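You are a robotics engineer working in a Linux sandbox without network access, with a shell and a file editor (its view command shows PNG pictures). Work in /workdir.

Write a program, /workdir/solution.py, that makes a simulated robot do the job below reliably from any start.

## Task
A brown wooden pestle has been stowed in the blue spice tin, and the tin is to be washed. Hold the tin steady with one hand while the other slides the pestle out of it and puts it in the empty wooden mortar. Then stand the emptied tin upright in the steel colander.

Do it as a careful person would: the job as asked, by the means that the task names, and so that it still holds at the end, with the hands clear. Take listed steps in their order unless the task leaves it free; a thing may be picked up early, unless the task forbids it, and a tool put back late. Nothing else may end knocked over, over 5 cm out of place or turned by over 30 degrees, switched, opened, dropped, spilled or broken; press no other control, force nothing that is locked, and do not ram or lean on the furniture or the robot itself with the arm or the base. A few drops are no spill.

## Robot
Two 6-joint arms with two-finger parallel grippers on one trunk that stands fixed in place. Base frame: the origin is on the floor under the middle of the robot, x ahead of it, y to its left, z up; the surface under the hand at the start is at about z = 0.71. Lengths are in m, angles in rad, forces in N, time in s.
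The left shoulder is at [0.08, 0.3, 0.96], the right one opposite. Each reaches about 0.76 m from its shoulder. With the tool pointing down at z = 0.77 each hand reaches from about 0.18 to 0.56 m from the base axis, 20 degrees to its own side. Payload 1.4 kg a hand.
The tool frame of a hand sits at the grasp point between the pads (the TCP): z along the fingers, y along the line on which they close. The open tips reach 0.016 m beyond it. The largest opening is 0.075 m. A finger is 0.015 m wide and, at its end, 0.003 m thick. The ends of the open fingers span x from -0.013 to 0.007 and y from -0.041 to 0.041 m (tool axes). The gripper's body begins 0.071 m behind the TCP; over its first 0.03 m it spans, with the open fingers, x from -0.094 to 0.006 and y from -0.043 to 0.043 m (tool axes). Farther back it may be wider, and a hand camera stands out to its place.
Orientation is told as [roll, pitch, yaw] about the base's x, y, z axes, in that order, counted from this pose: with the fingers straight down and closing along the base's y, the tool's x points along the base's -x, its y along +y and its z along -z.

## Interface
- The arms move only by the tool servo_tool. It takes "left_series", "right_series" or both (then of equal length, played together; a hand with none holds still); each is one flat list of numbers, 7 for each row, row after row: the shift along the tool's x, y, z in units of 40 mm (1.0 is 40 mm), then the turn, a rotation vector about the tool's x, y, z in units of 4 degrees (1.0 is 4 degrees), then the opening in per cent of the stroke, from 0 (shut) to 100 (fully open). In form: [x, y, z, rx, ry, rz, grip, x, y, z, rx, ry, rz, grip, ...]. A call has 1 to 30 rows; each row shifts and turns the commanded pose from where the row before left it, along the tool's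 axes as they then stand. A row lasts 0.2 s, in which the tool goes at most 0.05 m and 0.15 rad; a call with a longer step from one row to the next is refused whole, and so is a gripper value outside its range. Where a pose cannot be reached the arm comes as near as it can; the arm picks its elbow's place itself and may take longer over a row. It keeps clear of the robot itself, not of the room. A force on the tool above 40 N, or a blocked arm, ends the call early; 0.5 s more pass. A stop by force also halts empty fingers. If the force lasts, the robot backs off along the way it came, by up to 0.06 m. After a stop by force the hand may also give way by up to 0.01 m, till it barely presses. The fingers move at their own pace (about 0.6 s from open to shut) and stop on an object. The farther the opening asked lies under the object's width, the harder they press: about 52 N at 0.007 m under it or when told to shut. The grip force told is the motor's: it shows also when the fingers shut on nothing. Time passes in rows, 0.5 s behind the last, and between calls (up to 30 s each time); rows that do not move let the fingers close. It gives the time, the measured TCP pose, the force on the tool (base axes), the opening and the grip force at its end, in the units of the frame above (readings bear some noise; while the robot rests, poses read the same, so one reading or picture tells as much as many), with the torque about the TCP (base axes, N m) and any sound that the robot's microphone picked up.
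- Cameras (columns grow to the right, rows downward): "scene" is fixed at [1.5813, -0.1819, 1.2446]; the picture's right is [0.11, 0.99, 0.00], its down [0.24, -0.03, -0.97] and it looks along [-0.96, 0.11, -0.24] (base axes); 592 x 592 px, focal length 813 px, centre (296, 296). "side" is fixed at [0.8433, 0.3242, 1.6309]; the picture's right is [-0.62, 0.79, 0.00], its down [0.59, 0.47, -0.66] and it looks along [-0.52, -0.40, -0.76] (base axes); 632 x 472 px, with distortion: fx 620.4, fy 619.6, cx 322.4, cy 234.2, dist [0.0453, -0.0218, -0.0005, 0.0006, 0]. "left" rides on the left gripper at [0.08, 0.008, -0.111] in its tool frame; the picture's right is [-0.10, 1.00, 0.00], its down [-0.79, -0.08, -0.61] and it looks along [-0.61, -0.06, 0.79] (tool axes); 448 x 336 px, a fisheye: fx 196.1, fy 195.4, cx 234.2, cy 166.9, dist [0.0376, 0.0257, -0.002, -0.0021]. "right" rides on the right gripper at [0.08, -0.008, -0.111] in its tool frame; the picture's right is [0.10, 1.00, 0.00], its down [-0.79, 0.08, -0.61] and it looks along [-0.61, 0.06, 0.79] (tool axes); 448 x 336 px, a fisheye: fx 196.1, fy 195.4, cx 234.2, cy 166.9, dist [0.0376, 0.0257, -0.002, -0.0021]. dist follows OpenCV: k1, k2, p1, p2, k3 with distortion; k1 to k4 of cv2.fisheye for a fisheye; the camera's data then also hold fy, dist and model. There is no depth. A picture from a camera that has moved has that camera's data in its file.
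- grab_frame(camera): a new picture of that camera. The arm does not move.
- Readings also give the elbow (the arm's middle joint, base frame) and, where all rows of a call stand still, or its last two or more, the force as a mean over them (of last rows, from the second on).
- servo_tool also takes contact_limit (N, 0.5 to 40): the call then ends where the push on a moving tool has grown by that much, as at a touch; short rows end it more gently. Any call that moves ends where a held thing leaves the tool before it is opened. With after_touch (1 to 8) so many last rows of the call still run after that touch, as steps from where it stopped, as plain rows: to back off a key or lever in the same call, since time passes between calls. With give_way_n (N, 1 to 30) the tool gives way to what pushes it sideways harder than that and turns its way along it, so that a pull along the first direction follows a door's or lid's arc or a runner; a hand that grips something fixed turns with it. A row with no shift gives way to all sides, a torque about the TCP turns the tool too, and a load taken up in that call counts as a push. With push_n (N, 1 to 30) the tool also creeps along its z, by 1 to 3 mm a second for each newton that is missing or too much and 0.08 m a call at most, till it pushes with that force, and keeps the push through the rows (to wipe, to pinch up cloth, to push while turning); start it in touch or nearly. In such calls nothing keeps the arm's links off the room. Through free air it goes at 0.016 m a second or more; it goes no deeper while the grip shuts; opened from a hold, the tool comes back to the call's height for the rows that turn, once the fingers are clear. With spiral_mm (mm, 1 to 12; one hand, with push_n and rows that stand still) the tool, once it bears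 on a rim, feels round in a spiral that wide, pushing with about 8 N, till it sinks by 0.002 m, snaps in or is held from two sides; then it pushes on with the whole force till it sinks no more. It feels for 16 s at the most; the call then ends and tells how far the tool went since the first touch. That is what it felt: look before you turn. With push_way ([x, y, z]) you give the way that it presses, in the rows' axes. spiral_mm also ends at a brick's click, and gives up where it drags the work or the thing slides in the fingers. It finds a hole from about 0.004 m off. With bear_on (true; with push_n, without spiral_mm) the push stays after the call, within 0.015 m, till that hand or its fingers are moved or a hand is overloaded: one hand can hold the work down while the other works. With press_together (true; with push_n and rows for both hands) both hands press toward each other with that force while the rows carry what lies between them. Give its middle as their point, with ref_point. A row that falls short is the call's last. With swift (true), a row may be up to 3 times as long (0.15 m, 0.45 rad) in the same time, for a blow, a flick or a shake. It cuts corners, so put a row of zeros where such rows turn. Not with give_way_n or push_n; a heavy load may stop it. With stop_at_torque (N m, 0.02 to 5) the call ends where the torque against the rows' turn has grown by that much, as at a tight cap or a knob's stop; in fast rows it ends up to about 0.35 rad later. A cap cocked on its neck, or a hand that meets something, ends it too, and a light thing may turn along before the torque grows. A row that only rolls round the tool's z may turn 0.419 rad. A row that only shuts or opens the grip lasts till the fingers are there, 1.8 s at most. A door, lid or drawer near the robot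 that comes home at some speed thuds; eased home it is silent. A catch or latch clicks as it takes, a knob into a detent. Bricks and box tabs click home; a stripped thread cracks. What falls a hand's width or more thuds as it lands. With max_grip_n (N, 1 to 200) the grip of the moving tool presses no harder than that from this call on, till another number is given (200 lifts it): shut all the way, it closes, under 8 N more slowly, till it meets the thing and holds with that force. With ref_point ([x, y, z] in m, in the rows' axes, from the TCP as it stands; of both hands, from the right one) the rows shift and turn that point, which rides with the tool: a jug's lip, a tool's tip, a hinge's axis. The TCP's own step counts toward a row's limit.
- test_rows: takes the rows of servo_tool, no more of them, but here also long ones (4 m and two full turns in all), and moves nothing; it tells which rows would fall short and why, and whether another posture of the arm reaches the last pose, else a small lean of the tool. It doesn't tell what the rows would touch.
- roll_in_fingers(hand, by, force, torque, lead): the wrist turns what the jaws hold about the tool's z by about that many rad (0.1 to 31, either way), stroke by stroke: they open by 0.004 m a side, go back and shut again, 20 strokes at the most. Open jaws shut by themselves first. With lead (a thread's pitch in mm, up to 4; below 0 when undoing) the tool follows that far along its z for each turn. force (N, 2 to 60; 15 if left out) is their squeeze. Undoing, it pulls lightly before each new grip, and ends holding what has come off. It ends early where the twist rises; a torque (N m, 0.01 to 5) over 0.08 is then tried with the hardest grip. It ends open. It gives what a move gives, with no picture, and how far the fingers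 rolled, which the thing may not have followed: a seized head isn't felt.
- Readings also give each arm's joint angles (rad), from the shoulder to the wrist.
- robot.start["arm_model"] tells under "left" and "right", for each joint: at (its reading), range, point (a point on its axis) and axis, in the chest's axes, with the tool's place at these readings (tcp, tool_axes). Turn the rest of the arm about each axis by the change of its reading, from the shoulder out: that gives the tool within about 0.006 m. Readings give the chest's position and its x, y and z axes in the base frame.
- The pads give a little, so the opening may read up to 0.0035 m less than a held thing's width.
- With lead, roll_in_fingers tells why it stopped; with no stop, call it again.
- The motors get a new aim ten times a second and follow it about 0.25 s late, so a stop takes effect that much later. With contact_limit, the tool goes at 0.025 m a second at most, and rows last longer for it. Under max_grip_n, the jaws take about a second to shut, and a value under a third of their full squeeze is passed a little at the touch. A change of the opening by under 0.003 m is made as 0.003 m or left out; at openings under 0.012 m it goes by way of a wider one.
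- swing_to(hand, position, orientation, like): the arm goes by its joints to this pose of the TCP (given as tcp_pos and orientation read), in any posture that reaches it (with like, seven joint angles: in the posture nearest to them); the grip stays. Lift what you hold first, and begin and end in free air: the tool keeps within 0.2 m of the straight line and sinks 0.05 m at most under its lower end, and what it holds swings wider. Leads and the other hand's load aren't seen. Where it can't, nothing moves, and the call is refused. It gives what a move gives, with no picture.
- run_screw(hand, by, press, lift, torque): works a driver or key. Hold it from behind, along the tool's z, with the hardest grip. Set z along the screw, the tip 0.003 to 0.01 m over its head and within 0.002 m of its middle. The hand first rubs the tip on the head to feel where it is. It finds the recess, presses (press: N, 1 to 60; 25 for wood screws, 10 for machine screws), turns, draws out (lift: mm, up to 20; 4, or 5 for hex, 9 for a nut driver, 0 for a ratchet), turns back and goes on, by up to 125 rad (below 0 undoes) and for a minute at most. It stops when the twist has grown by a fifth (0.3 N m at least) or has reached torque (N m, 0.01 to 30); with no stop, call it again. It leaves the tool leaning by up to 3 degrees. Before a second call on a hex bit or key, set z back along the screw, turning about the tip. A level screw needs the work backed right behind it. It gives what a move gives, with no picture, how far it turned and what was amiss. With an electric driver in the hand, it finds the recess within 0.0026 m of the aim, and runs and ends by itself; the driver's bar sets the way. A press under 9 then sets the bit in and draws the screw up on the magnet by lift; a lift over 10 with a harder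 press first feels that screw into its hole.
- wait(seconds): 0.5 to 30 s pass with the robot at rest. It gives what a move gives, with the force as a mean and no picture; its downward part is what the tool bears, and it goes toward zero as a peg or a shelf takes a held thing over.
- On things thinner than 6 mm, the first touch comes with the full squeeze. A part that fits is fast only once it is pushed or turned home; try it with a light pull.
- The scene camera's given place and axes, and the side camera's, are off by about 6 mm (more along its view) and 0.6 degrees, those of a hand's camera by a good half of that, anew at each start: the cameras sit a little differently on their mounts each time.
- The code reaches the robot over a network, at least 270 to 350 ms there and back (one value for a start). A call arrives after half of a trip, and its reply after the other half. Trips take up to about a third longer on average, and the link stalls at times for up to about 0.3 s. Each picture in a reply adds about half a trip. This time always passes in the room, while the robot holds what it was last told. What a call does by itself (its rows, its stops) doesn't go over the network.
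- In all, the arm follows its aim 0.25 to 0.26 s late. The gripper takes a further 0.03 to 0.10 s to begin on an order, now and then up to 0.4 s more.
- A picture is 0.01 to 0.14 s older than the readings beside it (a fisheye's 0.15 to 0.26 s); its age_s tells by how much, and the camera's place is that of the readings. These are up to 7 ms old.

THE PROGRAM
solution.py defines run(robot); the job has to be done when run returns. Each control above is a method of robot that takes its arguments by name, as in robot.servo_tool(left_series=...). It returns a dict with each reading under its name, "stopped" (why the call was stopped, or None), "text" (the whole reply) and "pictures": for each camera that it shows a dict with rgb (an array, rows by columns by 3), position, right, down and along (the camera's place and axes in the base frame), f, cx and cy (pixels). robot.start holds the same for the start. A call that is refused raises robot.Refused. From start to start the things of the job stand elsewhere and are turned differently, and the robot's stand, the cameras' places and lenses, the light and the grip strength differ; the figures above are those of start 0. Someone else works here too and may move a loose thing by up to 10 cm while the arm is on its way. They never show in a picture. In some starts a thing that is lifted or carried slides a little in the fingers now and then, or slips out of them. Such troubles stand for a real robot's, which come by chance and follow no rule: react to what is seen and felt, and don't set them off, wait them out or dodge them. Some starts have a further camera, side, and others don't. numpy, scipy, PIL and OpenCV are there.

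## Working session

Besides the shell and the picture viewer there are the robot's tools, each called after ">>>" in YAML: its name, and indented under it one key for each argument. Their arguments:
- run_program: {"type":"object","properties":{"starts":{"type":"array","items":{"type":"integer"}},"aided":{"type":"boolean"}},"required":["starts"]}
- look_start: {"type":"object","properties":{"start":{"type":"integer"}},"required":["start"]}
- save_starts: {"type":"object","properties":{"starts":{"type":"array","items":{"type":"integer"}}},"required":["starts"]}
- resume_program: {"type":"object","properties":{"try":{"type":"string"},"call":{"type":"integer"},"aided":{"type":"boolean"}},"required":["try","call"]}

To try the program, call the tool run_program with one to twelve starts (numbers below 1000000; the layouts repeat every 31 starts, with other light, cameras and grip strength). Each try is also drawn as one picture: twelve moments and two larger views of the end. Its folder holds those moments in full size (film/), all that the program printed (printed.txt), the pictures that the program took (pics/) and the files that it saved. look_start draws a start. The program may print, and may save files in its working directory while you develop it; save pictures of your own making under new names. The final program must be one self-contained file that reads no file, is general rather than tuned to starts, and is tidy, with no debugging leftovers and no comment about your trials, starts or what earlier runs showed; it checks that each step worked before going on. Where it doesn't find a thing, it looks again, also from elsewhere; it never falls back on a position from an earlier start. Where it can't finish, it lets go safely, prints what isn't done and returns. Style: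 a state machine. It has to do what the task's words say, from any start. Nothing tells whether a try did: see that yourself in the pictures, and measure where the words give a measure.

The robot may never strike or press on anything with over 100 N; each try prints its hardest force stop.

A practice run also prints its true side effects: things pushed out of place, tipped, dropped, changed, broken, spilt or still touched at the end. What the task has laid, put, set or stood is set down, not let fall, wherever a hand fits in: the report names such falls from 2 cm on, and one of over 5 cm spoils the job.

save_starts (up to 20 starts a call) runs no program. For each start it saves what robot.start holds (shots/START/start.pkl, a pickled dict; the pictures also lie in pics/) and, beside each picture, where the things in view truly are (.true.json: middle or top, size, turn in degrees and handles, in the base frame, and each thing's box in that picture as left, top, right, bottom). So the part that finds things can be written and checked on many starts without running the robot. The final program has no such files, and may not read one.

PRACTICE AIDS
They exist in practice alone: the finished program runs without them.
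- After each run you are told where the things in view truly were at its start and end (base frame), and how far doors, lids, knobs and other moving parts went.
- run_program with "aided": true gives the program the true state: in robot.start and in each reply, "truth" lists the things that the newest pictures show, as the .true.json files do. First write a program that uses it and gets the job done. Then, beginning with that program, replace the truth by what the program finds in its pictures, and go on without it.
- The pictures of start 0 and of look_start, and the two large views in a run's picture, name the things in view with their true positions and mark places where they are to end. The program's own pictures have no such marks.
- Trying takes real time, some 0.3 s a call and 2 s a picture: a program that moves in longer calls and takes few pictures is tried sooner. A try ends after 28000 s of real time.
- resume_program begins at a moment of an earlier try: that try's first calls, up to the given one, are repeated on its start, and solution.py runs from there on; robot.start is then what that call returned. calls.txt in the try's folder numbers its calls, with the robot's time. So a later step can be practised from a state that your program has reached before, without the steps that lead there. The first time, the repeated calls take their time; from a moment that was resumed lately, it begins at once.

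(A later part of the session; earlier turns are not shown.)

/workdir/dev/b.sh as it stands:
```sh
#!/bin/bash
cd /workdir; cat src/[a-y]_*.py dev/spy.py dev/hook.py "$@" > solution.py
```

```bash
cd /workdir; cat src/c_arm.py src/d_hand.py src/e_world.py
```

```text
# ---------------------------------------------------------------- the robot's shape

def balls_on(corners, radius):
    points = along(corners, 0.7 * radius)
    return np.column_stack([points, np.full(len(points), radius)])


@cache
def hand_balls(width):
    """Balls (x, y, z, r) that fill a hand, in the tool's axes."""
    fingers = []
    for z, back in zip((0.013, 0.005, -0.005, -0.017, -0.030, -0.043, -0.056),
                       (-0.007, -0.012, -0.019, -0.029, -0.040, -0.058, -0.085)):
        r = np.interp(z, [-0.056, -0.005, 0.013], [0.012, 0.005, 0.003])
        for side in (-1, 1):
            fingers.append(balls_on([(0.006 - r, side * (width / 2 + r), z), (back, side * (width / 2 + r), z)], r))
    palm = [balls_on([(x, -0.036, -0.072), (x, 0.036, -0.072)], 0.012) for x in np.linspace(-0.085, -0.003, 6)]
    motor = balls_on([(-0.044, 0, -0.1), (-0.044, 0, -0.18)], 0.031)
    wrist = balls_on([(-0.1, 0, -0.16), (-0.1, 0, -0.17)], 0.055)
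    bracket = balls_on([(-0.014, 0, -0.118), (0.08, 0, -0.118)], 0.008)
    camera = balls_on([(0.088, -0.007, -0.119), (0.088, 0.007, -0.119)], 0.016)
    return np.vstack([*fingers, *palm, motor, wrist, bracket, camera])


def placed(balls, pose):
    return np.column_stack([pose.out(balls[:, :3]), balls[:, 3]])


def apart(these, those):
    """The least distance between two sets of balls."""
    return (cdist(these[:, :3], those[:, :3]) - these[:, 3:] - those[:, 3]).min()


class Chain:
    """The joints of one arm."""

    def __init__(self, model, chest):
        self.used = used = [i for i, axis in enumerate(model["axis"]) if np.any(axis)]
        self.rest = np.array(model["at"])[used]
        self.limits = np.array(model["range"])[used]
        self.points = chest.out(np.array(model["point"])[used])
        self.axes = unit(np.array(model["axis"])[used] @ chest.R.T)
        self.tool = chest.then(Pose(model["tcp"], Rotation.from_matrix(np.transpose(model["tool_axes"])).as_matrix()))

    def forward(self, angles):
        """The tool's pose and each joint's point and axis."""
        moved, points, axes = Pose(np.zeros(3)), [], []
        for R, point, axis in zip(turn(self.axes * (angles - self.rest)[:, None]), self.points, self.axes):
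            points.append(moved.out(point))
            axes.append(moved.R @ axis)
            moved = moved.then(Pose(point - R @ point, R))
        return moved.then(self.tool), np.array(points), np.array(axes)

    def solve(self, goal, angles=None, margin=1.0):
        """Joint angles that reach the goal with the elbow bent and clear of the joints' ends, or None."""
        angles = self.rest.copy() if angles is None else angles.copy()
        lowest, highest = (self.limits + np.multiply(margin, (0.1, -0.1))).T
        for _ in range(25):
            tool, points, axes = self.forward(angles)
            miss = np.r_[goal.p - tool.p, 0.2 * turn_of(goal.R @ tool.R.T)]
            if np.linalg.norm(miss) < 1e-4:
                return angles if self.bend(points) > 0.02 * margin else None
            slope = np.vstack([np.cross(axes, tool.p - points).T, 0.2 * axes.T])
            step = np.linalg.solve(slope.T @ slope + 1e-4 * np.eye(len(angles)), slope.T @ miss)
            angles = np.clip(angles + step / max(1.0, 2 * abs(step).max()), lowest, highest)
        return None

    @staticmethod
    def bend(points):
        """The share by which the arm, with its joints at these points, is shorter than when stretched."""
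        return 1 - np.linalg.norm(points[3] - points[1]) / np.linalg.norm(np.diff(points[1:4], axis=0), axis=1).sum()

    def cramp(self, angles):
        """Grows quickly as a joint nears its end or the arm its full stretch."""
        to_end, bend = abs(self.limits - angles[:, None]).min(), self.bend(self.forward(angles)[1])
        return 3 * np.exp(-to_end / 0.1) + 2 * np.exp(-bend / 0.015)

    def balls(self, angles):
        return balls_on(self.forward(angles)[1][1:5], 0.04)


# ---------------------------------------------------------------- moving

class Trouble(Exception):
    """A step did not work."""


def row(step, opening):
    """A step in the tool's axes as a row of servo_tool."""
    return [*(step.p / 0.04), *(np.degrees(turn_of(step.R)) / 4), 100 * opening / OPEN]


def span(a, b):
    """How far two poses lie apart (m), a turn counting as a way."""
    return max(np.linalg.norm(b.p - a.p), 0.28 * np.linalg.norm(turn_of(b.R @ a.R.T)))


class Hand:
    """One arm: what it reads, where it truly is, and how it is moved."""
    PLAY = np.array([0.004, 0.012, 0.0045, 0.0045, 0.005, 0.0045])  # how far friction lets a joint trail its aim

    def __init__(self, robot, name):
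        self.robot, self.name = robot, name
        chest = Pose(robot.start["chest position"], np.transpose(robot.start["chest axes"]))
        self.chain = Chain(robot.start["arm_model"][name], chest)
        self.side = side = 1 if name == "left" else -1
        self.park = Pose(chest.out([0.30, side * 0.32, 0.09]), pointing(-side * 15, 65))
        self.error = Pose(np.zeros(3))  # the true pose against the read one, as last seen
        self.looks = []  # the joint angles and the error at each look
        self.trail = np.zeros(6)  # how far each joint now trails its aim
        self.opening = OPEN
        self.holds = self.mount = None
        self.failed = []  # grips that did not work
        self.read(robot.start)

    def read(self, reply):
        name = self.name
        axes = Rotation.from_euler("xyz", reply[name + "_orientation"]).as_matrix() @ np.diag([-1.0, 1.0, -1.0])
        self.reading = Pose(reply[name + "_tcp_pos"], axes)
        self.angles = np.array(reply[name + "_joint angles"])[self.chain.used]
        self.width = reply[name + "_grip_width"]
        self.shape = hand_balls(self.width)

    def true(self, reading):
        return Pose(reading.p + self.error.p, self.error.R @ reading.R)

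    @property
    def pose(self):
        return self.true(self.reading)

    @pose.setter
    def pose(self, seen):
        self.error = Pose(seen.p - self.reading.p, seen.R @ self.reading.R.T)
        self.looks = [*self.looks, (self.angles, self.error)]

    def body(self):
        """The pose for a fit, with the error that was seen in the most similar posture.
        The more the joints have turned since the last look, the less sure it is."""
        change = 1.0
        if self.looks:
            turned = np.array([abs(self.angles - angles).max() for angles, _ in self.looks])
            change = min(change, 2 * turned[-1])
            self.error = self.looks[-1 if turned[-1] < turned.min() + 0.2 else turned.argmin()][1]
        return Body(self.pose, 0.002 + 0.005 * change, 0.5 + 2.0 * change)

    def outward(self, point):
        """The heading from the shoulder to the point."""
        return heading(point - self.chain.points[0])

    def solve(self, pose, near=None, margin=1.0):
        return self.chain.solve(Pose(pose.p - self.error.p, self.error.R.T @ pose.R), near, margin)

    def balls(self, angles=None):
        pose = self.pose if angles is None else self.true(self.chain.forward(angles)[0])
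        return np.vstack([self.chain.balls(self.angles if angles is None else angles), placed(self.shape, pose)])

    def send(self, rows, **options):
        reply = self.robot.servo_tool(**{self.name + "_series": [float(v) for r in rows for v in r]}, **options)
        self.read(reply)
        return reply["stopped"] or next((text for key, text in reply.items() if "out of reach" in key), None)

    def grips(self, thing):
        """Whether the fingers stand as far apart as the thing is wide."""
        return -0.011 < self.width - 2 * thing.radius < 0.006 and self.opening == 0.0

    def grip(self, opening):
        self.opening = opening
        self.send([row(Pose(np.zeros(3)), opening)] * 3)

    def line(self, goals, pace):
        """Joint angles along straight lines through the goals, `pace` (m) apart."""
        path, last = [self.angles], self.pose
        for goal in goals:
            count = int(span(last, goal) / pace) + 1
            for i in range(count):
                path.append(self.solve(last.toward(goal, (i + 1) / count), path[-1], margin=0.0))
                if path[-1] is None:
                    raise Trouble(f"the {self.name} hand cannot reach {np.round(goal.p, 2)}")
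            last = goal
        return path[1:]

    def follow(self, path, **options):
        """Runs along the joint angles, leading each joint by as much as it trails. Returns why it stopped, or None."""
        moved, trail, rows = self.angles, self.trail, []
        aim = self.chain.forward(moved + trail)[0]
        for angles, after in zip(path, [*path[1:], path[-1]]):
            going = abs(after - moved) > 0.003
            trail = np.where(going, np.sign(after - moved) * self.PLAY, trail)
            moved = np.where(going, angles, moved)
            last, aim = aim, self.chain.forward(moved + trail)[0]
            poses = [last.toward(aim, part) for part in np.linspace(0, 1, int(span(last, aim) / 0.04) + 2)]
            rows += [row(a.inverse().then(b), self.opening) for a, b in zip(poses, poses[1:])]
        stopped = None
        while rows and not stopped:
            stopped, rows = self.send(rows[:30], **options), rows[30:]
        self.trail = trail * (not stopped)
        if not stopped and span(self.reading, self.chain.forward(path[-1])[0]) > 0.035:
            return "it did not get there"
        return stopped


# ---------------------------------------------------------------- the scene

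def camera_pose(picture):
    axes = np.column_stack([picture["right"], picture["down"], picture["along"]])
    return Pose(picture["position"], Rotation.from_matrix(axes).as_matrix())


def grid(middle, reach, step=0.01):
    x, y = np.meshgrid(*(np.arange(-int(r / step), int(r / step) + 1) * step for r in np.broadcast_to(reach, 2)))
    return middle + np.column_stack([x.ravel(), y.ravel(), np.zeros(x.size)])


def snapshot(objects):
    return [(each, dict(vars(each))) for each in objects]


def restore(saved):
    for each, fields in saved:
        vars(each).update(fields)


class Scene:
    """Where the things and the hands are, as the cameras show it."""
    WHOLE_TABLE = grid(np.array([0.57, 0.0, TABLE]), (0.33, 0.6))
    SURE, LIKELY, FOUND = 0.33, 0.24, 0.15  # shares of a thing's outline

    def __init__(self, robot, hands):
        self.robot, self.hands = robot, hands
        self.mortar, self.colander = Mortar(), Colander()
        self.tin = Tin(self.mortar, self.colander)
        self.pestle = Pestle(self.tin, self.mortar, self.colander)
        self.things = self.mortar, self.colander, self.tin, self.pestle
        pictures = robot.start["pictures"]
        self.fixed = {name: Body(camera_pose(pictures[name]), 0.006, 0.5) for name in pictures if name not in HANDS}
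        for hand in hands:
            self.learn_mount(hand, pictures[hand.name])

    @staticmethod
    def learn_mount(hand, picture):
        """Finds where the hand's camera sits from where it sees the open fingers."""
        origin = Pose(np.zeros(3))
        hand.mount = Body(hand.reading.inverse().then(camera_pose(picture)), 0.003, 0.4)
        fit([Sighting(View(picture, hand.mount, origin), Fingers(), Body(origin, 0, 0), 0.006)])

    def views(self, hands):
        """New pictures from the fixed cameras and from those of these hands."""
        cameras = [(name, body, Pose(np.zeros(3))) for name, body in self.fixed.items()]
        cameras += [(hand.name, hand.body(), hand.mount) for hand in hands]
        robot = np.vstack([hand.balls() for hand in self.hands])
        views = {}
        for name, body, mount in cameras:
            views[name] = View(self.robot.grab_frame(camera=name)["pictures"][name], body, mount)
            views[name].hide_behind(robot)
        return views

    def other(self, hand):
        return self.hands[1 - self.hands.index(hand)]

    def refine(self, views):
        """Fits the things and the hands to the views."""
        sightings = {}
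        for thing in self.things:
            body, slack = thing.body(), 0.025 if thing.carried else 0.015
            sightings[thing] = [Sighting(view, thing, body, slack) for view in views.values()]
        fit(sum(sightings.values(), []))
        for hand in self.hands:
            if hand.name in views:
                hand.pose = views[hand.name].body
        for thing, its in sightings.items():
            thing.pose, thing.stirred = its[0].body, False
            thing.seen = sum(s.support for s in its) / (sum(s.count for s in its) + 20)

    def stir(self, thing):
        """Notes that the thing, and so whatever is in it, may have been pushed."""
        for each in self.things:
            each.stirred |= thing in (each, each.base)

    def settle(self, thing, views, guesses):
        """Tries guesses (pose, base) for a thing, and takes one only where the views bear it out clearly better."""
        parts = [*self.things, *self.hands, *(view.body for view in views.values())]
        first = best = snapshot(parts)
        to_beat = max(self.LIKELY, 1.2 * thing.seen)
        for pose, base in guesses:
            thing.put(pose, base)
            self.stir(thing)
            self.refine(views)
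            if thing.seen > to_beat:
                best, to_beat = snapshot(parts), 1.2 * thing.seen
            restore(first)
        restore(best)

    def guesses(self, thing, views):
        """Where the colours suggest that the thing is: in each vessel and on the table, at each likely tilt."""
        kinds = [(vessel, grid(vessel.pose.out([0, 0, vessel.floor]), 0.7 * vessel.radius), tilt)
                 for vessel in thing.vessels for tilt in vessel.tilts]
        kinds += [(None, self.WHOLE_TABLE[::2 if tilt else 1], tilt) for tilt in thing.rests]
        for base, spots, tilt in kinds:
            found = []
            for azimuth in range(0, 360 if tilt else 1, 20):
                R = leaning(azimuth, tilt)
                feet = spots + thing.radius * np.sin(np.radians(tilt)) * UP
                scores = search(views.values(), thing, feet, R)
                if base:
                    scores *= base.off_axis(feet + thing.height / 2 * R[:, 2]) < 0.7 * base.radius
                found.append((scores.max(), Pose(feet[scores.argmax()], R)))
            score, pose = max(found, key=lambda pair: pair[0])
            if score > 0.15:
                yield pose, base

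    def turn_mouth_right(self, views):
        """The tin's label looks the same either way round; the open end is the one with the bare band."""
        def support(pose):
            sightings = [Sighting(view, Mouth(), Body(pose, 0, 0), 0.0) for view in views.values()]
            for sighting in sightings:
                sighting.measure(2)
            return sum(sighting.weights.sum() for sighting in sightings if sighting.count)

        tin = self.tin
        tin.pose = max(tin.pose, tin.pose.then(Pose((tin.label + 0.003) * UP, leaning(0, 180))), key=support)

    def update(self, views):
        """Fits everything to the views, and follows a standing thing whose colours show that it was shifted."""
        self.refine(views)
        for thing in self.things:
            if thing.standing and not thing.holder:
                spots = grid(thing.pose.p, 0.13)
                scores = search(views.values(), thing, spots)
                if scores.max() > max(0.2, scores[thing.off_axis(spots) < 0.012].max() + 0.05):
                    self.settle(thing, views, [(Pose(spots[scores.argmax()]), None)])

    def look(self, hand):
        """Brings the things and this hand up to date."""
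        views, thing = self.views([hand]), hand.holds
        self.update(views)
        if thing and thing.carried and thing.seen < self.LIKELY:
            swings = [Pose(np.zeros(3), leaning(0, angle)) for angle in (15, -15, 30, -30)]
            self.settle(thing, views, [(hand.pose.then(swing).then(thing.local), hand) for swing in swings])

    def survey(self):
        """Looks all over the table for whatever no hand holds. Returns the names of the things not found."""
        views = self.views(self.hands)
        if self.pestle.local is None:
            for thing in (self.mortar, self.colander, self.tin):
                thing.put(Pose(self.WHOLE_TABLE[search(views.values(), thing, self.WHOLE_TABLE).argmax()]))
            self.pestle.put(self.tin.pose.shifted(self.tin.floor * UP), self.tin)
        self.refine(views)
        self.update(views)
        for thing in self.things:
            if (thing.seen < self.SURE or thing.lying) and not thing.holder:
                self.settle(thing, views, self.guesses(thing, views))
        if self.tin.pose.tilt > 20 and not self.tin.holder:
            self.turn_mouth_right(views)
        missing = [thing.name for thing in self.things if thing.seen < self.FOUND and not thing.holder]
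        if not missing:
            self.fixed = {name: Body(body, 0.0005, 0.03) for name, body in self.fixed.items()}
        return missing

    def room(self, balls, ignoring=()):
        """The least distance between these balls and the table or a thing that is not carried."""
        gaps = [thing.gap(balls) for thing in self.things if not thing.carried and thing not in ignoring]
        return min((balls[:, 2] - balls[:, 3]).min() - TABLE, *gaps)
```

```bash
cd /workdir; cat src/f_plan.py; cat dev/inject.py dev/inj1.py; cat dev/layouts.txt | head -5; awk 'length>120{print FILENAME": "FNR}' src/*.py
```

```text
# ---------------------------------------------------------------- planning

LIFT = 0.035  # how far a thing is lifted before its seat in the fingers is checked


def risk(*rooms):
    """Grows quickly as any of these clearances (m) shrinks."""
    return np.exp(-np.array(rooms) / 0.012).sum()


def crowding(these, those):
    """The risk that one hand meets the fingers or the wrist of the other."""
    wrist = these[:, 3] > 0.03
    return risk(apart(these[wrist], those)) + 2 * risk(2 * apart(these[~wrist], those))


def reaches(hand, poses, angles=None, margin=1.0):
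    """Whether the hand reaches the poses one after the other, starting near these joint angles."""
    for pose in poses:
        angles = hand.solve(pose, angles, margin)
        if angles is None:
            return False
    return True


def cheapest(choices):
    return min(choices, key=lambda choice: choice.cost, default=None)


class Grip:
    """A way to take a thing: at a height along it, the fingers heading, pitched and rolled round it so (degrees).
    The hand comes down by `perch` a little way off, then goes in along its fingers."""
    STANDOFF = 0.05

    def __init__(self, hand, thing, height, azimuth, pitch, perch, cost=0.0, roll=0):
        self.hand, self.thing, self.height, self.azimuth, self.pitch = hand, thing, height, azimuth, pitch
        self.perch, self.cost, self.roll = perch, cost, roll
        self.angles = self.balls = None

    def pose(self, back=0.0, rise=0.0):
        R = turn(np.radians(self.roll) * self.thing.pose.axis) @ pointing(self.azimuth, self.pitch)
        return Pose(self.thing.pose.out([0, 0, self.height]) + (self.thing.bite - back) * R[:, 2] + rise * UP, R)

    @property
    def tool(self):
        """The hand's pose in the thing's axes."""
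        return self.thing.pose.inverse().then(self.pose())

    def check(self, scene):
        """Whether the hand reaches it and has room on its way in."""
        hand, thing = self.hand, self.thing
        self.angles = hand.solve(self.pose())
        way_in = (self.pose(self.STANDOFF, rise) for rise in (0.0, self.perch))
        if self.angles is None or not reaches(hand, way_in, self.angles):
            return False
        shape = hand_balls(thing.opening)
        beside = [placed(shape, self.pose(back)) for back in (0.0, self.STANDOFF)]
        above = [placed(shape, self.pose(self.STANDOFF, rise))
                 for rise in np.arange(0.02, max(0.06, self.perch) + 0.01, 0.02)]
        self.balls = np.vstack([hand.chain.balls(self.angles), *beside])
        nested = [each for each in (scene.tin, scene.pestle) if each is thing or scene.pestle.base is scene.tin]
        room = scene.room(np.vstack([self.balls, *above]), ignoring=nested)
        if thing.gap(placed(shape[shape[:, 2] < -0.07], self.pose())) < -0.003:
            return False
        self.cost += risk(room) + hand.chain.cramp(self.angles) + 0.5 * sum(self.like(other) for other in hand.failed)
        return room > 0.002

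    def like(self, other):
        same_way = abs(self.azimuth - other.azimuth) < 12 and abs(self.pitch - other.pitch) < 8
        return self.thing is other.thing and same_way

    def lifts(self):
        """Whether the hand can go straight up from it."""
        return reaches(self.hand, [self.pose(0.0, LIFT)], self.angles)


class Place:
    """A way to set a thing down from `rise` above: its foot at a spot of a vessel (or of the table),
    its axes as R and the hand heading along an azimuth."""

    def __init__(self, thing, vessel, foot, R, azimuth, rise, cost=0.0):
        self.thing, self.vessel, self.foot, self.R = thing, vessel, foot, R
        self.azimuth, self.rise, self.cost = azimuth, rise, cost

    def pose(self, rise=0.0, tool=None):
        """The pose of the hand that carries the thing, or of one that would sit at `tool` on it."""
        tool = tool or self.thing.local.inverse()
        foot = self.foot + (self.vessel.pose.p if self.vessel else 0.0)
        spin = turn(UP * np.radians(self.azimuth + 90 - heading(tool.R[:, 1])))
        return Pose(foot + rise * UP, self.R @ spin).then(tool)

    def check(self, scene, hand, tool=None):
        """Whether the hand can come down to it, press a little farther and back off again."""
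        pose = self.pose(0.0, tool)
        angles = hand.solve(pose)
        around = [pose.shifted(shift) for shift in (self.rise * UP, -0.015 * UP, 0.03 * (UP - pose.axis))]
        if angles is None or not reaches(hand, around, angles):
            return False
        balls = hand.balls(angles)
        if self.vessel is None:
            balls = np.vstack([balls, placed(self.thing.balls(), Pose(self.foot + 0.03 * UP, self.R))])
        rooms = scene.room(balls, ignoring=[self.thing]), apart(balls, scene.other(hand).balls()) - 0.02
        self.cost += risk(*rooms) + hand.chain.cramp(angles)
        return min(rooms) > 0.003


def draw_way(pestle, tin, tool, lean):
    """The poses of a hand, sitting at `tool` on the pestle, that slide it out of the tin. As less and less
    of it is inside, its top may lean toward the hand, by `lean` degrees in the end."""
    start, poses = pestle.pose, []
    back = np.cross(UP, start.R @ tool.R[:, 1])
    upright = turn(np.cross(start.axis, UP)) @ start.R
    for part in np.linspace(0.2, 1, 9):
        foot = tin.pose.out([0, 0, part * (tin.height + 0.035)])
        inside = max(1e-3, tin.height - (foot[2] - tin.pose.p[2]))
        tilt = min(np.radians(lean) * part, np.arctan(0.009 / inside))
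        leant = Pose(foot - back * inside * np.tan(tilt) / 2, turn(tilt * np.cross(UP, back)) @ upright)
        poses.append(leant.then(tool))
    return poses


def raised(hand, pose, rise):
    """Joint angles that far over the pose; where that is out of reach, with the hand more in line with the arm."""
    above, outward = pose.shifted(rise * UP), hand.outward(pose.p)
    in_line = Pose(above.p - 0.08 * level(outward), pointing(outward, 15))
    for ease in (0.0, 0.25, 0.5, 0.75, 1.0):
        angles = hand.solve(above.toward(in_line, ease), margin=0.5)
        if angles is not None:
            return angles
    return None


class Planner:
    """Chooses grips, places and ways that are in reach and keep clear of everything."""

    def __init__(self, scene):
        self.scene = scene
        self.left, self.right = scene.hands
        self.mortar, self.colander, self.tin, self.pestle = scene.things

    # ---- grips

    def holds(self, hand):
        """Ways to hold the standing tin from the side, low enough to leave the pestle free."""
        grips = [Grip(hand, self.tin, height, hand.side * azimuth, 14, 0.13)
                 for azimuth in range(-70, 41, 5) for height in (0.09, 0.1, 0.115, 0.13)]
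        return [grip for grip in grips if grip.check(self.scene)]

    def draw(self, tool, angles, margin):
        """The straightest way out of the tin that the right hand, sitting at `tool` on the pestle, can reach."""
        ways = (draw_way(self.pestle, self.tin, tool, lean) for lean in (0, 10, 20, 30))
        return next((way for way in ways if reaches(self.right, way[::-4], angles, margin)), None)

    def pulls(self):
        """Ways to take the pestle's top from which it can be drawn out."""
        grips = [Grip(self.right, self.pestle, self.pestle.height - below, azimuth, pitch, 0.04, 20 * (0.032 - below))
                 for azimuth in range(0, 101, 10) for pitch in (25, 30, 35, 40, 45) for below in (0.032, 0.026, 0.02)]
        return [grip for grip in grips if grip.check(self.scene) and self.draw(grip.tool, grip.angles, 1.0)]

    def hold(self):
        """The left hand's hold on the tin that leaves the most room to both hands, or None."""
        pulls, holds = self.pulls(), self.holds(self.left)
        for hold in holds:
            near = hold.balls[np.linalg.norm(hold.balls[:, :3] - hold.pose().p, axis=1) < 0.3]
            hold.cost += min((pull.cost + crowding(near, pull.balls) for pull in pulls), default=np.inf)
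        return cheapest(holds)

    def pull(self):
        """The best grip on the pestle beside the hand that holds the tin, or None."""
        holder, pulls = self.left.balls(), self.pulls()
        for pull in pulls:
            pull.cost += crowding(holder, pull.balls)
        return cheapest(pull for pull in pulls if pull.cost < 3.0)

    def carry(self):
        """The best grip on the tin with which the hand clears the colander's rim, or None.
        The steeper the fingers, the lower they can grip, and the more room the tin has to slide in them."""
        hand, outward, found = self.left, self.left.outward(self.tin.pose.p), []
        if self.tin.pose.tilt > 20:
            return self.pick(self.tin, [hand], (0.11, 0.12, 0.135), lambda grip: self.in_colander(grip.tool))
        for pitch, height in ((55, 0.108), (50, 0.112), (45, 0.12), (40, 0.128), (35, 0.133), (30, 0.14)):
            cost = 20 * (height - 0.105)
            grips = [Grip(hand, self.tin, height, azimuth, pitch, 0.02, cost + 0.001 * abs(azimuth - outward))
                     for azimuth in range(-70, 41, 10)]
            grip = cheapest(grip for grip in grips if grip.check(self.scene) and grip.lifts())
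            place = grip and self.in_colander(grip.tool)
            if place:
                grip.cost += place.cost
                found.append(grip)
        return cheapest(found)

    def pick(self, thing, hands, heights, *uses):
        """The best grip from above on a thing that lies or leans, or None. It has to serve one of the uses, which
        give the place for a grip. What has rolled out among the other things on the table is left alone."""
        (x, y, _), azimuth = thing.middle, heading(thing.pose.axis)
        if thing.lying and not (0.33 < x < 0.75 and self.mortar.pose.p[1] - 0.1 < y < self.colander.pose.p[1] + 0.2):
            return None
        grips = [Grip(hand, thing, height, azimuth + turned, pitch, 0.04, 0.05 * rank + 0.005 * abs(roll), roll)
                 for hand in hands for rank, height in enumerate(heights) for turned in (0, 180)
                 for pitch in range(30, 136, 15) for roll in (0, -15, 15, -30, 30)]
        grips = [grip for grip in grips if grip.check(self.scene) and grip.lifts()]
        for use in uses:
            for grip in sorted(grips, key=lambda grip: grip.cost)[:40]:
                place = use(grip)
                if place and place.cost < 1.5:
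                    return grip
        return None

    def pick_pestle(self):
        return self.pick(self.pestle, [self.right], (0.185, 0.16, 0.135), lambda grip: self.in_mortar(grip.tool))

    def pick_tin(self):
        """A grip with which the tin can be stood elsewhere or, failing that, laid the other way round."""
        if self.tin.standing:
            return cheapest(self.holds(self.left) + self.holds(self.right))
        return self.pick(self.tin, self.scene.hands, (0.1, 0.12, 0.08, 0.135, 0.05),
                         lambda grip: self.stood(self.spots()[:3], grip.hand, grip.tool),
                         lambda grip: self.laid(self.tin, grip.hand, grip.tool))

    # ---- places

    def in_mortar(self, tool=None):
        """The best way to lean the pestle in the mortar, its top not toward the things beyond, or None."""
        floor = (self.mortar.floor + 0.004) * UP
        places = [Place(self.pestle, self.mortar, floor - 0.023 * level(azimuth + side), leaning(azimuth + side, 38),
                        azimuth, 0.115, 0.001 * abs(side - 180))
                  for azimuth in range(-40, 91, 10) for side in range(90, 271, 30) if level(azimuth + side)[0] < 0.1]
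        return cheapest(place for place in places if place.check(self.scene, self.right, tool))

    def in_colander(self, tool=None):
        """The best way to stand the tin in the colander, or None."""
        outward, floor = self.left.outward(self.colander.pose.p), self.colander.floor * UP
        places = [Place(self.tin, self.colander, floor, np.eye(3), azimuth, 0.125, 0.001 * abs(azimuth - outward))
                  for azimuth in range(-60, 61, 10)]
        return cheapest(place for place in places if place.check(self.scene, self.left, tool))

    def spots(self):
        """Spots on the table between the mortar and the colander."""
        mortar, colander = self.mortar.pose.p, self.colander.pose.p
        front = max(0.46, min(mortar[0], colander[0]) - 0.04)
        return [np.array([x, colander[1] - aside, TABLE])
                for x in (front, front + 0.05) for aside in (0.21, 0.25, 0.29)]

    def stood(self, spots, hand, tool=None):
        """The best way to stand the tin on one of the spots, or None."""
        places = [Place(self.tin, None, spot, np.eye(3), azimuth, 0.04)
                  for spot in spots for azimuth in range(-135, 136, 15)]
        return cheapest(place for place in places if place.check(self.scene, hand, tool))

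    def laid(self, thing, hand, tool=None):
        """The best way to lay a thing on the table, with its top toward the robot if that can be, or None."""
        places = [Place(thing, None, spot + thing.radius * UP - 0.07 * level(top), leaning(top, 87),
                        top + roll, 0.04, 3 + 3 * level(top)[0])
                  for spot in self.spots()[1:3] for top in range(0, 360, 20) for roll in (0, -30, 30, -90, 90)]
        return cheapest(place for place in places if place.check(self.scene, hand, tool))

    def handy_place(self):
        """The place on the table for the carried tin from which the rest of the job goes most easily, or None."""
        tin, now, places = self.tin, (self.tin.pose, self.tin.base), []
        for spot in self.spots():
            place = self.stood([spot], tin.holder)
            if place:
                tin.put(Pose(spot))
                grips = [self.carry()] + ([self.hold()] if self.pestle.base is tin else [])
                tin.put(*now)
                place.cost += sum(grip.cost if grip else np.inf for grip in grips)
                places.append(place)
        return cheapest(place for place in places if place.cost < np.inf)

    # ---- ways

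    def leg(self, hand, first, last):
        """Joint angles that turn evenly from one posture to another, in smaller steps where there is less room.
        Also gives the cost of that way and its least room."""
        other = self.scene.other(hand).balls()
        load = hand.holds if hand.holds and hand.holds.carried else None
        coarse = [hand.chain.forward(angles)[0] for angles in np.linspace(first, last, 5)]
        length = 4 * max(span(a, b) for a, b in zip(coarse, coarse[1:])) + 1e-4
        path, cost, least, done = [], 0.0, 1.0, 0.0
        while done < length:
            angles = first + (last - first) * done / length
            balls = hand.balls(angles)
            if load:
                tool = hand.true(hand.chain.forward(angles)[0])
                balls = np.vstack([balls, placed(load.balls(), tool.then(load.local))])
            room = min(self.scene.room(balls), apart(balls, other))
            step = min(np.clip(0.5 * room, 0.01, 0.02 if load else 0.03), length - done + 1e-6)
            path.append(angles)
            cost, least, done = cost + step * (1 + 40 * risk(0.8 * room)), min(least, room), done + step
        return [*path, last], cost, least

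    def way_back(self, hand):
        """The way of an open hand off the thing between its fingers: along them, unless that is tighter than upward."""
        ways = []
        for rank, shift in enumerate((-0.055 * hand.pose.axis, 0.04 * (UP - hand.pose.axis), 0.06 * UP)):
            angles = hand.solve(hand.pose.shifted(shift), hand.angles, 0.2)
            if angles is not None:
                path, cost, _ = self.leg(hand, hand.angles, angles)
                ways.append((cost * 2 ** rank, path[1:]))
        if not ways:
            raise Trouble(f"the {hand.name} hand cannot back off")
        return min(ways, key=lambda way: way[0])[1]

    def route(self, hand, goal):
        """Joint angles on the way to the goal that keeps best clear of everything."""
        stops = [hand.angles, hand.solve(goal, margin=0.3), hand.solve(hand.park)]
        if stops[1] is None:
            raise Trouble(f"the {hand.name} hand cannot reach {np.round(goal.p, 2)}")
        for pose in (hand.pose, goal):
            shifts = ([0, 0.08 * hand.side, 0], -0.05 * pose.axis, 0.06 * UP - 0.05 * level(hand.outward(pose.p)))
            stops += [raised(hand, pose, rise) for rise in (0.04, 0.13)]
            stops += [hand.solve(pose.shifted(shift), margin=0.3) for shift in shifts]
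        stops = [angles for angles in stops if angles is not None]
        legs, costs = {}, np.zeros((len(stops), len(stops)))
        for i, j in combinations(range(len(stops)), 2):
            path, costs[i, j], least = self.leg(hand, stops[i], stops[j])
            legs[i, j], legs[j, i] = (path, least), (path[::-1], least)
        onward = dijkstra(costs, directed=False, indices=1, return_predecessors=True)[1]
        allowed = min(0.008, *(self.leg(hand, end, end)[2] for end in stops[:2])) - 0.006
        way, at = [], 0
        while at != 1:
            path, least = legs[at, onward[at]]
            if least < allowed:
                raise Trouble(f"the {hand.name} hand has no free way to {np.round(goal.p, 2)}")
            way, at = way + path[1:], onward[at]
        return way

# development only: let the thing fall at a chosen moment
STATE=['']
for _n in ('draw_pestle','place_pestle','place_tin','take_tin','bring_tin','fetch_pestle','recover','survey'):
    def _w(n,f):
        def g(self):
            STATE[0]=n; return f(self)
        g.__name__=n; setattr(Job,n,g)
    _w(_n,getattr(Job,_n))
def layout():
    c=[x for x in LOG[0][2]['truth'] if x['name']=='wooden mortar'][0]['centre']
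    return min(LAYOUTS,key=lambda k:np.hypot(LAYOUTS[k][0]-c[0],LAYOUTS[k][1]-c[1]))
_follow2=Hand.follow
def follow2(self,path,**o):
    inj=INJECT.get(layout())
    if inj and inj[0]==STATE[0] and self.holds and self.holds.carried and len(path)>8:
        INJECT.pop(layout()); n=max(1,int(len(path)*inj[1]))
        st=_follow2(self,path[:n],**o)
        if st: return st
        self.send([row(Pose(np.zeros(3)),min(OPEN,self.width+0.012))]*2); self.send([row(Pose(np.zeros(3)),0.0)]*3)
        print('injected',inj,np.round(self.holds.pose.p,3),self.width); return 'the held thing left the tool'
    return _follow2(self,path,**o)
Hand.follow=follow2
INJECT={2:('place_tin',.5),7:('place_tin',.35),12:('place_tin',.35),25:('place_tin',.4),20:('place_tin',.35),18:('place_tin',.4),26:('place_tin',.3),16:('place_pestle',.45),22:('place_pestle',.45)}
NOSIDE={25,18,26,28,17,29}
_init=Scene.__init__
def init(self,robot,hands):
    if layout() in NOSIDE: robot.start=dict(robot.start,pictures={k:v for k,v in robot.start['pictures'].items() if k!='side'})
    _init(self,robot,hands)
Scene.__init__=init
LAYOUTS={0: [0.514, -0.242], 1: [0.611, -0.189], 2: [0.63, -0.314], 3: [0.591, -0.285], 4: [0.601, -0.299], 5: [0.613, -0.217], 6: [0.506, -0.252], 7: [0.492, -0.195], 8: [0.511, -0.277], 9: [0.723, -0.307], 10: [0.517, -0.148], 11: [0.586, -0.261], 12: [0.657, -0.336], 13: [0.561, -0.197], 14: [0.479, -0.184], 15: [0.528, -0.134], 16: [0.586, -0.385], 17: [0.456, -0.205], 18: [0.625, -0.352], 19: [0.508, -0.176], 20: [0.629, -0.225], 21: [0.503, -0.36], 22: [0.694, -0.398], 23: [0.511, -0.283], 24: [0.567, -0.228], 25: [0.598, -0.224], 26: [0.55, -0.307], 27: [0.556, -0.252], 28: [0.643, -0.349], 29: [0.62, -0.209], 30: [0.654, -0.189]}
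```

```bash
cd /workdir; cat > dev/inj1.py <<'EOF'
INJECT={1:('draw_pestle',.3),5:('draw_pestle',.45),10:('draw_pestle',.2)}
EOF
bash dev/b.sh dev/layouts.txt dev/inject.py dev/inj1.py; python -m py_compile solution.py && echo ok; cat dev/spy.py dev/hook.py
```

```text
ok

import pickle
LOG=[]
class Spy:
    def __init__(s,r): s.r=r; s.start=r.start; s.Refused=r.Refused; s.truth=r.start.get('truth'); LOG.append(('start',{},r.start))
    def __getattr__(s,n):
        f=getattr(s.r,n)
        def g(**k):
            r=f(**k); LOG.append((n,k,r)); s.truth=r.get('truth',s.truth); return r
        return g
    def true(s,n):
        for t in s.truth or []:
            if n in t['name'] and 'lid' not in t['name']: return t['centre'],t['tilt']
def mm(v): return np.round(np.asarray(v)*1000,1)
def dg(R): return np.round(np.degrees(turn_of(R)),1)
def run_exp(robot):
    robot=Spy(robot)
    try: exp(robot)
    finally: pickle.dump(LOG,open('log.pkl','wb'))

import time,traceback,builtins
TRACE=open('trace.txt','w')
def print(*a,**k):
    builtins.print(*a,file=TRACE,flush=True)
    if not str(a[0]).startswith((' ','STATE')): builtins.print('#%d'%(len(LOG)-1),*a)
NAMES={'tin':'anise tin','pestle':'wooden pestle','mortar':'wooden mortar','colander':'colander'}
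SPY=[None]; SNAP=[]
def _truth(t):
    for x in SPY[0].truth or []:
        if x['name']==NAMES[t.name]: return x
_refine=Scene.refine
def refine(self,views):
    SNAP.append(dict(n=len(LOG),cams=list(views),things={t.name:(t.pose and (t.pose.p,t.pose.R),t.stirred,t.base and t.base.name) for t in self.things},
        bodies={n:(v.body.p,v.body.R,v.body.spread,v.mount.p,v.mount.R) for n,v in views.items()},balls=np.vstack([h.balls() for h in self.hands])))
    _refine(self,views); out=[]
    SNAP[-1]['after']=dict(things={t.name:t.pose and (t.pose.p,t.pose.R) for t in self.things},bodies={n:(v.body.p,v.body.R) for n,v in views.items()})
    for t in self.things:
        if not t.pose: continue
        x=_truth(t); c=t.pose.out([0,0,t.height/2])
        s='%s %.2f'%(t.name[:3],t.seen)
        if x: s+=' e%s'%(np.round(1000*(c-x['centre'])).astype(int).tolist())+(' t%.0f/%d'%(t.pose.tilt,x['tilt']) if t.name in('tin','pestle') else '')
        else: s+=' %s t%.0f'%(np.round(1000*c).astype(int).tolist(),t.pose.tilt)
        if t.carried: s+=' ih%s'%np.round(1000*t.local.into(np.zeros(3))).astype(int).tolist()
        out.append(s)
    print('  #%d look'%(len(LOG)-1),' | '.join(out),*['%s%s%s'%(h.name[0],np.round(1000*h.error.p).astype(int).tolist(),dg(h.error.R).tolist()) for h in self.hands if h.name in views])
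Scene.refine=refine
_follow=Hand.follow
def follow(self,path,**o):
    st=_follow(self,path,**o); G=self.true(self.chain.forward(path[-1])[0]); r=LOG[-1][2]
    print('  #%d %s n%d at'%(len(LOG)-1,self.name[0],len(path)),np.round(self.pose.p,3),'miss',mm(G.into(self.pose.p)),dg(G.R.T@self.pose.R),'F',r[self.name+'_wrist_force'],'w',self.width,st or '')
    return st
Hand.follow=follow
_take=Job.take
def take(self,g,*a,**k):
    print(' take',g.thing.name,g.hand.name,'h',round(g.height,3),'az',g.azimuth,'pitch',g.pitch,'cost %.2f'%g.cost); _take(self,g,*a,**k); print(' took',g.hand.width,LOG[-4][2].get(g.hand.name+'_grasp_force'))
Job.take=take
_sd=Job.set_down
def sd(self,p):
    print(' place',p.thing.name,np.round(p.foot,3),'az',p.azimuth,'lean',round(heading(p.R[:,2])),'cost %.2f'%p.cost); _sd(self,p)
Job.set_down=sd
for _n in [n for n in vars(Job) if n in('survey','hold_tin','grip_pestle','draw_pestle','place_pestle','regrip_tin','take_tin','place_tin','bring_tin','recover','finish','fetch_pestle','give_up','look_elsewhere','make_room','straighten_pestle')]:
    def _w(n,f):
        def g(self):
            print('STATE',n,'#%d'%(len(LOG)-1),'cpu %.0f'%time.process_time()); return f(self)
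        g.__name__=n; setattr(Job,n,g)
    _w(_n,getattr(Job,_n))
def run(robot):
    robot=Spy(robot); SPY[0]=robot
    try: Job(robot).work()
    except Exception: print(traceback.format_exc()[-700:])
    finally: pickle.dump(LOG,open('log.pkl','wb')); pickle.dump(SNAP,open('snap.pkl','wb'))
import sys
```

>>> run_program:
  starts: [211,203,16,8,21,1,5,10]
  aided: true

```text
start 211: the program ran to its end; ended at 192 s after 144 calls; force stops 0; side effects: none; picture: runs/019_start211/film.png
truly, at the start (base frame, m): anise tin middle [0.519, 0.05, 0.79], turned -90.0 degrees; wooden pestle middle [0.519, 0.05, 0.826], turned -90.0 degrees; wooden mortar middle [0.598, -0.224, 0.761], turned -82.0 degrees; colander middle [0.467, 0.39, 0.772], turned -90.0 degrees; tin lid middle [0.399, -0.35, 0.72], turned -90.0 degrees; bottle cap middle [0.753, -0.292, 0.902], turned -90.0 degrees; fish sauce bottle middle [0.753, -0.292, 0.81], turned -90.0 degrees; jar lid middle [0.744, -0.192, 0.785], turned -20.0 degrees; wind guard middle [0.5, -0.665, 0.809], turned -90.0 degrees; sugar jar middle [0.743, -0.192, 0.746], turned -20.0 degrees; clay pot middle [0.495, -0.685, 0.844], turned -115.0 degrees; jar lid middle [0.748, -0.103, 0.785], turned -80.0 degrees; gas stove middle [0.499, -0.713, 0.76], turned -90.0 degrees; salt jar middle [0.748, -0.102, 0.746], turned -80.0 degrees
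truly, at the end (base frame, m): anise tin middle [0.471, 0.39, 0.812], turned -55.0 degrees; wooden pestle middle [0.574, -0.252, 0.819], turned -104.0 degrees; wooden mortar middle [0.598, -0.224, 0.761], turned -82.0 degrees; colander middle [0.467, 0.39, 0.772], turned -90.0 degrees; tin lid middle [0.399, -0.35, 0.72], turned -90.0 degrees
#144 Done: the pestle is in the mortar and the tin stands in the colander.

start 203: the program ran to its end; ended at 178 s after 144 calls; force stops 0; side effects: none; picture: runs/019_start203/film.png
truly, at the start (base frame, m): anise tin middle [0.501, 0.0, 0.79], turned -90.0 degrees; wooden pestle middle [0.501, 0.0, 0.826], turned -90.0 degrees; wooden mortar middle [0.456, -0.205, 0.761], turned -154.0 degrees; colander middle [0.4, 0.26, 0.772], turned 87.0 degrees; tin lid middle [0.381, -0.4, 0.72], turned -90.0 degrees; bottle cap middle [0.735, -0.342, 0.902], turned -90.0 degrees; jar lid middle [0.726, -0.242, 0.785], turned -20.0 degrees; fish sauce bottle middle [0.735, -0.342, 0.81], turned -90.0 degrees; sugar jar middle [0.725, -0.242, 0.746], turned -20.0 degrees; jar lid middle [0.73, -0.153, 0.785], turned -80.0 degrees; salt jar middle [0.73, -0.152, 0.746], turned -80.0 degrees; wind guard middle [0.45, -0.715, 0.809], turned -90.0 degrees; clay pot middle [0.445, -0.735, 0.844], turned -115.0 degrees
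truly, at the end (base frame, m): anise tin middle [0.404, 0.261, 0.812], turned -93.0 degrees; wooden pestle middle [0.449, -0.239, 0.817], turned -144.0 degrees; wooden mortar middle [0.456, -0.205, 0.761], turned -154.0 degrees; colander middle [0.4, 0.26, 0.772], turned 87.0 degrees; tin lid middle [0.381, -0.4, 0.72], turned -90.0 degrees
#144 Done: the pestle is in the mortar and the tin stands in the colander.

start 16: the program ran to its end; ended at 277 s after 185 calls; force stops 0; side effects: none; picture: runs/019_start16/film.png
truly, at the start (base frame, m): anise tin middle [0.64, -0.153, 0.79], turned -90.0 degrees; wooden pestle middle [0.64, -0.153, 0.826], turned -90.0 degrees; wooden mortar middle [0.586, -0.385, 0.761], turned 118.0 degrees; colander middle [0.583, 0.078, 0.772], turned 85.0 degrees
truly, at the end (base frame, m): anise tin middle [0.582, 0.077, 0.812], turned -120.0 degrees; wooden pestle middle [0.559, -0.408, 0.818], turned -152.0 degrees; wooden mortar middle [0.586, -0.385, 0.761], turned 118.0 degrees; colander middle [0.583, 0.078, 0.772], turned 85.0 degrees
#185 Done: the pestle is in the mortar and the tin stands in the colander.

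start 8: the program ran to its end; ended at 256 s after 158 calls; force stops 0; side effects: none; picture: runs/019_start8/film.png
truly, at the start (base frame, m): anise tin middle [0.64, -0.108, 0.79], turned -90.0 degrees; wooden pestle middle [0.64, -0.108, 0.826], turned -90.0 degrees; wooden mortar middle [0.511, -0.277, 0.761], turned 58.0 degrees; colander middle [0.575, 0.113, 0.772], turned 96.0 degrees
truly, at the end (base frame, m): anise tin middle [0.583, 0.108, 0.812], turned -88.0 degrees; wooden pestle middle [0.487, -0.302, 0.818], turned -85.0 degrees; wooden mortar middle [0.511, -0.277, 0.761], turned 58.0 degrees; colander middle [0.575, 0.113, 0.772], turned 96.0 degrees; tin lid middle [0.52, -0.508, 0.72], turned -90.0 degrees
#92 fetch_pestle: the right hand cannot get at the pestle
#96 fetch_pestle: the right hand cannot get at the pestle
#100 fetch_pestle: the right hand cannot get at the pestle
#104 fetch_pestle: the right hand cannot get at the pestle
#158 Done: the pestle is in the mortar and the tin stands in the colander.

start 21: the program ran to its end; ended at 284 s after 230 calls; force stops 0; side effects: none; picture: runs/019_start21/film.png
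truly, at the start (base frame, m): anise tin middle [0.64, -0.159, 0.79], turned -90.0 degrees; wooden pestle middle [0.64, -0.159, 0.826], turned -90.0 degrees; wooden mortar middle [0.503, -0.36, 0.761], turned 91.0 degrees; colander middle [0.551, 0.134, 0.772], turned 67.0 degrees; tin lid middle [0.52, -0.559, 0.72], turned -90.0 degrees
truly, at the end (base frame, m): anise tin middle [0.549, 0.139, 0.812], turned -43.0 degrees; wooden pestle middle [0.477, -0.383, 0.817], turned -80.0 degrees; wooden mortar middle [0.503, -0.36, 0.761], turned 91.0 degrees; colander middle [0.551, 0.134, 0.772], turned 67.0 degrees; tin lid middle [0.52, -0.559, 0.72], turned -90.0 degrees
#141 take_tin: the tin slid in the fingers
#174 take_tin: the tin slid in the fingers
#230 Done: the pestle is in the mortar and the tin stands in the colander.

start 1: the program ran to its end; ended at 225 s after 172 calls; force stops 0; side effects: none; picture: runs/019_start1/film.png
truly, at the start (base frame, m): anise tin middle [0.674, 0.0, 0.79], turned -90.0 degrees; wooden pestle middle [0.674, 0.0, 0.826], turned -90.0 degrees; wooden mortar middle [0.611, -0.189, 0.761], turned 62.0 degrees; colander middle [0.511, 0.244, 0.772], turned -99.0 degrees; tin lid middle [0.554, -0.4, 0.72], turned -90.0 degrees; wind guard middle [0.5, -0.715, 0.809], turned -90.0 degrees; clay pot middle [0.495, -0.735, 0.844], turned -115.0 degrees
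truly, at the end (base frame, m): anise tin middle [0.511, 0.248, 0.812], turned -72.0 degrees; wooden pestle middle [0.606, -0.224, 0.818], turned -95.0 degrees; wooden mortar middle [0.611, -0.189, 0.761], turned 62.0 degrees; colander middle [0.511, 0.244, 0.772], turned -99.0 degrees; tin lid middle [0.554, -0.4, 0.72], turned -90.0 degrees
truly, parts that move: cartridge cover turns from 0 (shut) to 100 (open) degrees: -0 at the start, -0 to -0 on the way, -0 at the end
#54 injected ('draw_pestle', 0.3) [ 0.677 -0.005  0.762] 0.0
#54 draw_pestle: the pestle slipped out of the right hand
#172 Done: the pestle is in the mortar and the tin stands in the colander.

start 5: the program ran to its end; ended at 378 s after 239 calls; force stops 0; side effects: caddy tipped; colander was pushed out of place; picture: runs/019_start5/film.png
truly, at the start (base frame, m): anise tin middle [0.63, 0.0, 0.79], turned -90.0 degrees; wooden pestle middle [0.63, 0.0, 0.826], turned -90.0 degrees; wooden mortar middle [0.613, -0.217, 0.761], turned 99.0 degrees; colander middle [0.488, 0.232, 0.772], turned 2.0 degrees; tin lid middle [0.51, -0.4, 0.72], turned -90.0 degrees; wind guard middle [0.5, -0.715, 0.809], turned -90.0 degrees; clay pot middle [0.495, -0.735, 0.844], turned -115.0 degrees
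truly, at the end (base frame, m): anise tin middle [0.002, -0.205, 0.081], turned -103.0 degrees; wooden pestle middle [0.602, -0.25, 0.818], turned -164.0 degrees; wooden mortar middle [0.613, -0.217, 0.761], turned 99.0 degrees; colander middle [0.411, -0.207, 0.772], turned 0.0 degrees; tin lid middle [0.513, -0.405, 0.72], turned -92.0 degrees
truly, parts that move: cartridge lock slides from 0 (shut) to 42 (open) mm: -0 at the start, -0 to 2.2 on the way, 2.2 at the end; gas knob turns from 0 (shut) to 100 (open) degrees: 0 at the start, 0 to 0 on the way, 0 at the end
#54 injected ('draw_pestle', 0.45) [ 0.63  -0.003  0.791] 0.0
#54 draw_pestle: the pestle slipped out of the right hand
#157 place_tin: the left hand was stopped: it did not get there
#163 bring_tin: the left hand was stopped: it did not get there
#168 bring_tin: the tin slipped out of the left hand
#201 bring_tin: there is no better place for the tin
#205 bring_tin: there is no better place for the tin
#209 bring_tin: there is no better place for the tin
#213 bring_tin: there is no better place for the tin
#239 Not done: the tin does not stand in the colander.

start 10: the program ran to its end; ended at 178 s after 143 calls; force stops 0; side effects: none; picture: runs/019_start10/film.png
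truly, at the start (base frame, m): anise tin middle [0.554, 0.0, 0.79], turned -90.0 degrees; wooden pestle middle [0.554, 0.0, 0.826], turned -90.0 degrees; wooden mortar middle [0.517, -0.148, 0.761], turned 11.0 degrees; colander middle [0.514, 0.23, 0.772], turned -90.0 degrees; tin lid middle [0.434, -0.4, 0.72], turned -90.0 degrees; bottle cap middle [0.788, -0.342, 0.902], turned -90.0 degrees; jar lid middle [0.779, -0.242, 0.785], turned -20.0 degrees; fish sauce bottle middle [0.788, -0.342, 0.81], turned -90.0 degrees; sugar jar middle [0.778, -0.242, 0.746], turned -20.0 degrees; jar lid middle [0.783, -0.153, 0.785], turned -80.0 degrees; wind guard middle [0.5, -0.715, 0.809], turned -90.0 degrees; salt jar middle [0.783, -0.152, 0.746], turned -80.0 degrees; clay pot middle [0.495, -0.735, 0.844], turned -115.0 degrees
truly, at the end (base frame, m): anise tin middle [0.519, 0.231, 0.812], turned -83.0 degrees; wooden pestle middle [0.515, -0.183, 0.818], turned -124.0 degrees; wooden mortar middle [0.517, -0.148, 0.761], turned 11.0 degrees; colander middle [0.514, 0.23, 0.772], turned -90.0 degrees; tin lid middle [0.434, -0.4, 0.72], turned -90.0 degrees
#54 injected ('draw_pestle', 0.2) [ 0.555 -0.004  0.743] 0.0407
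#54 draw_pestle: the right hand was stopped: the held thing left the tool
#143 Done: the pestle is in the mortar and the tin stands in the colander.
```

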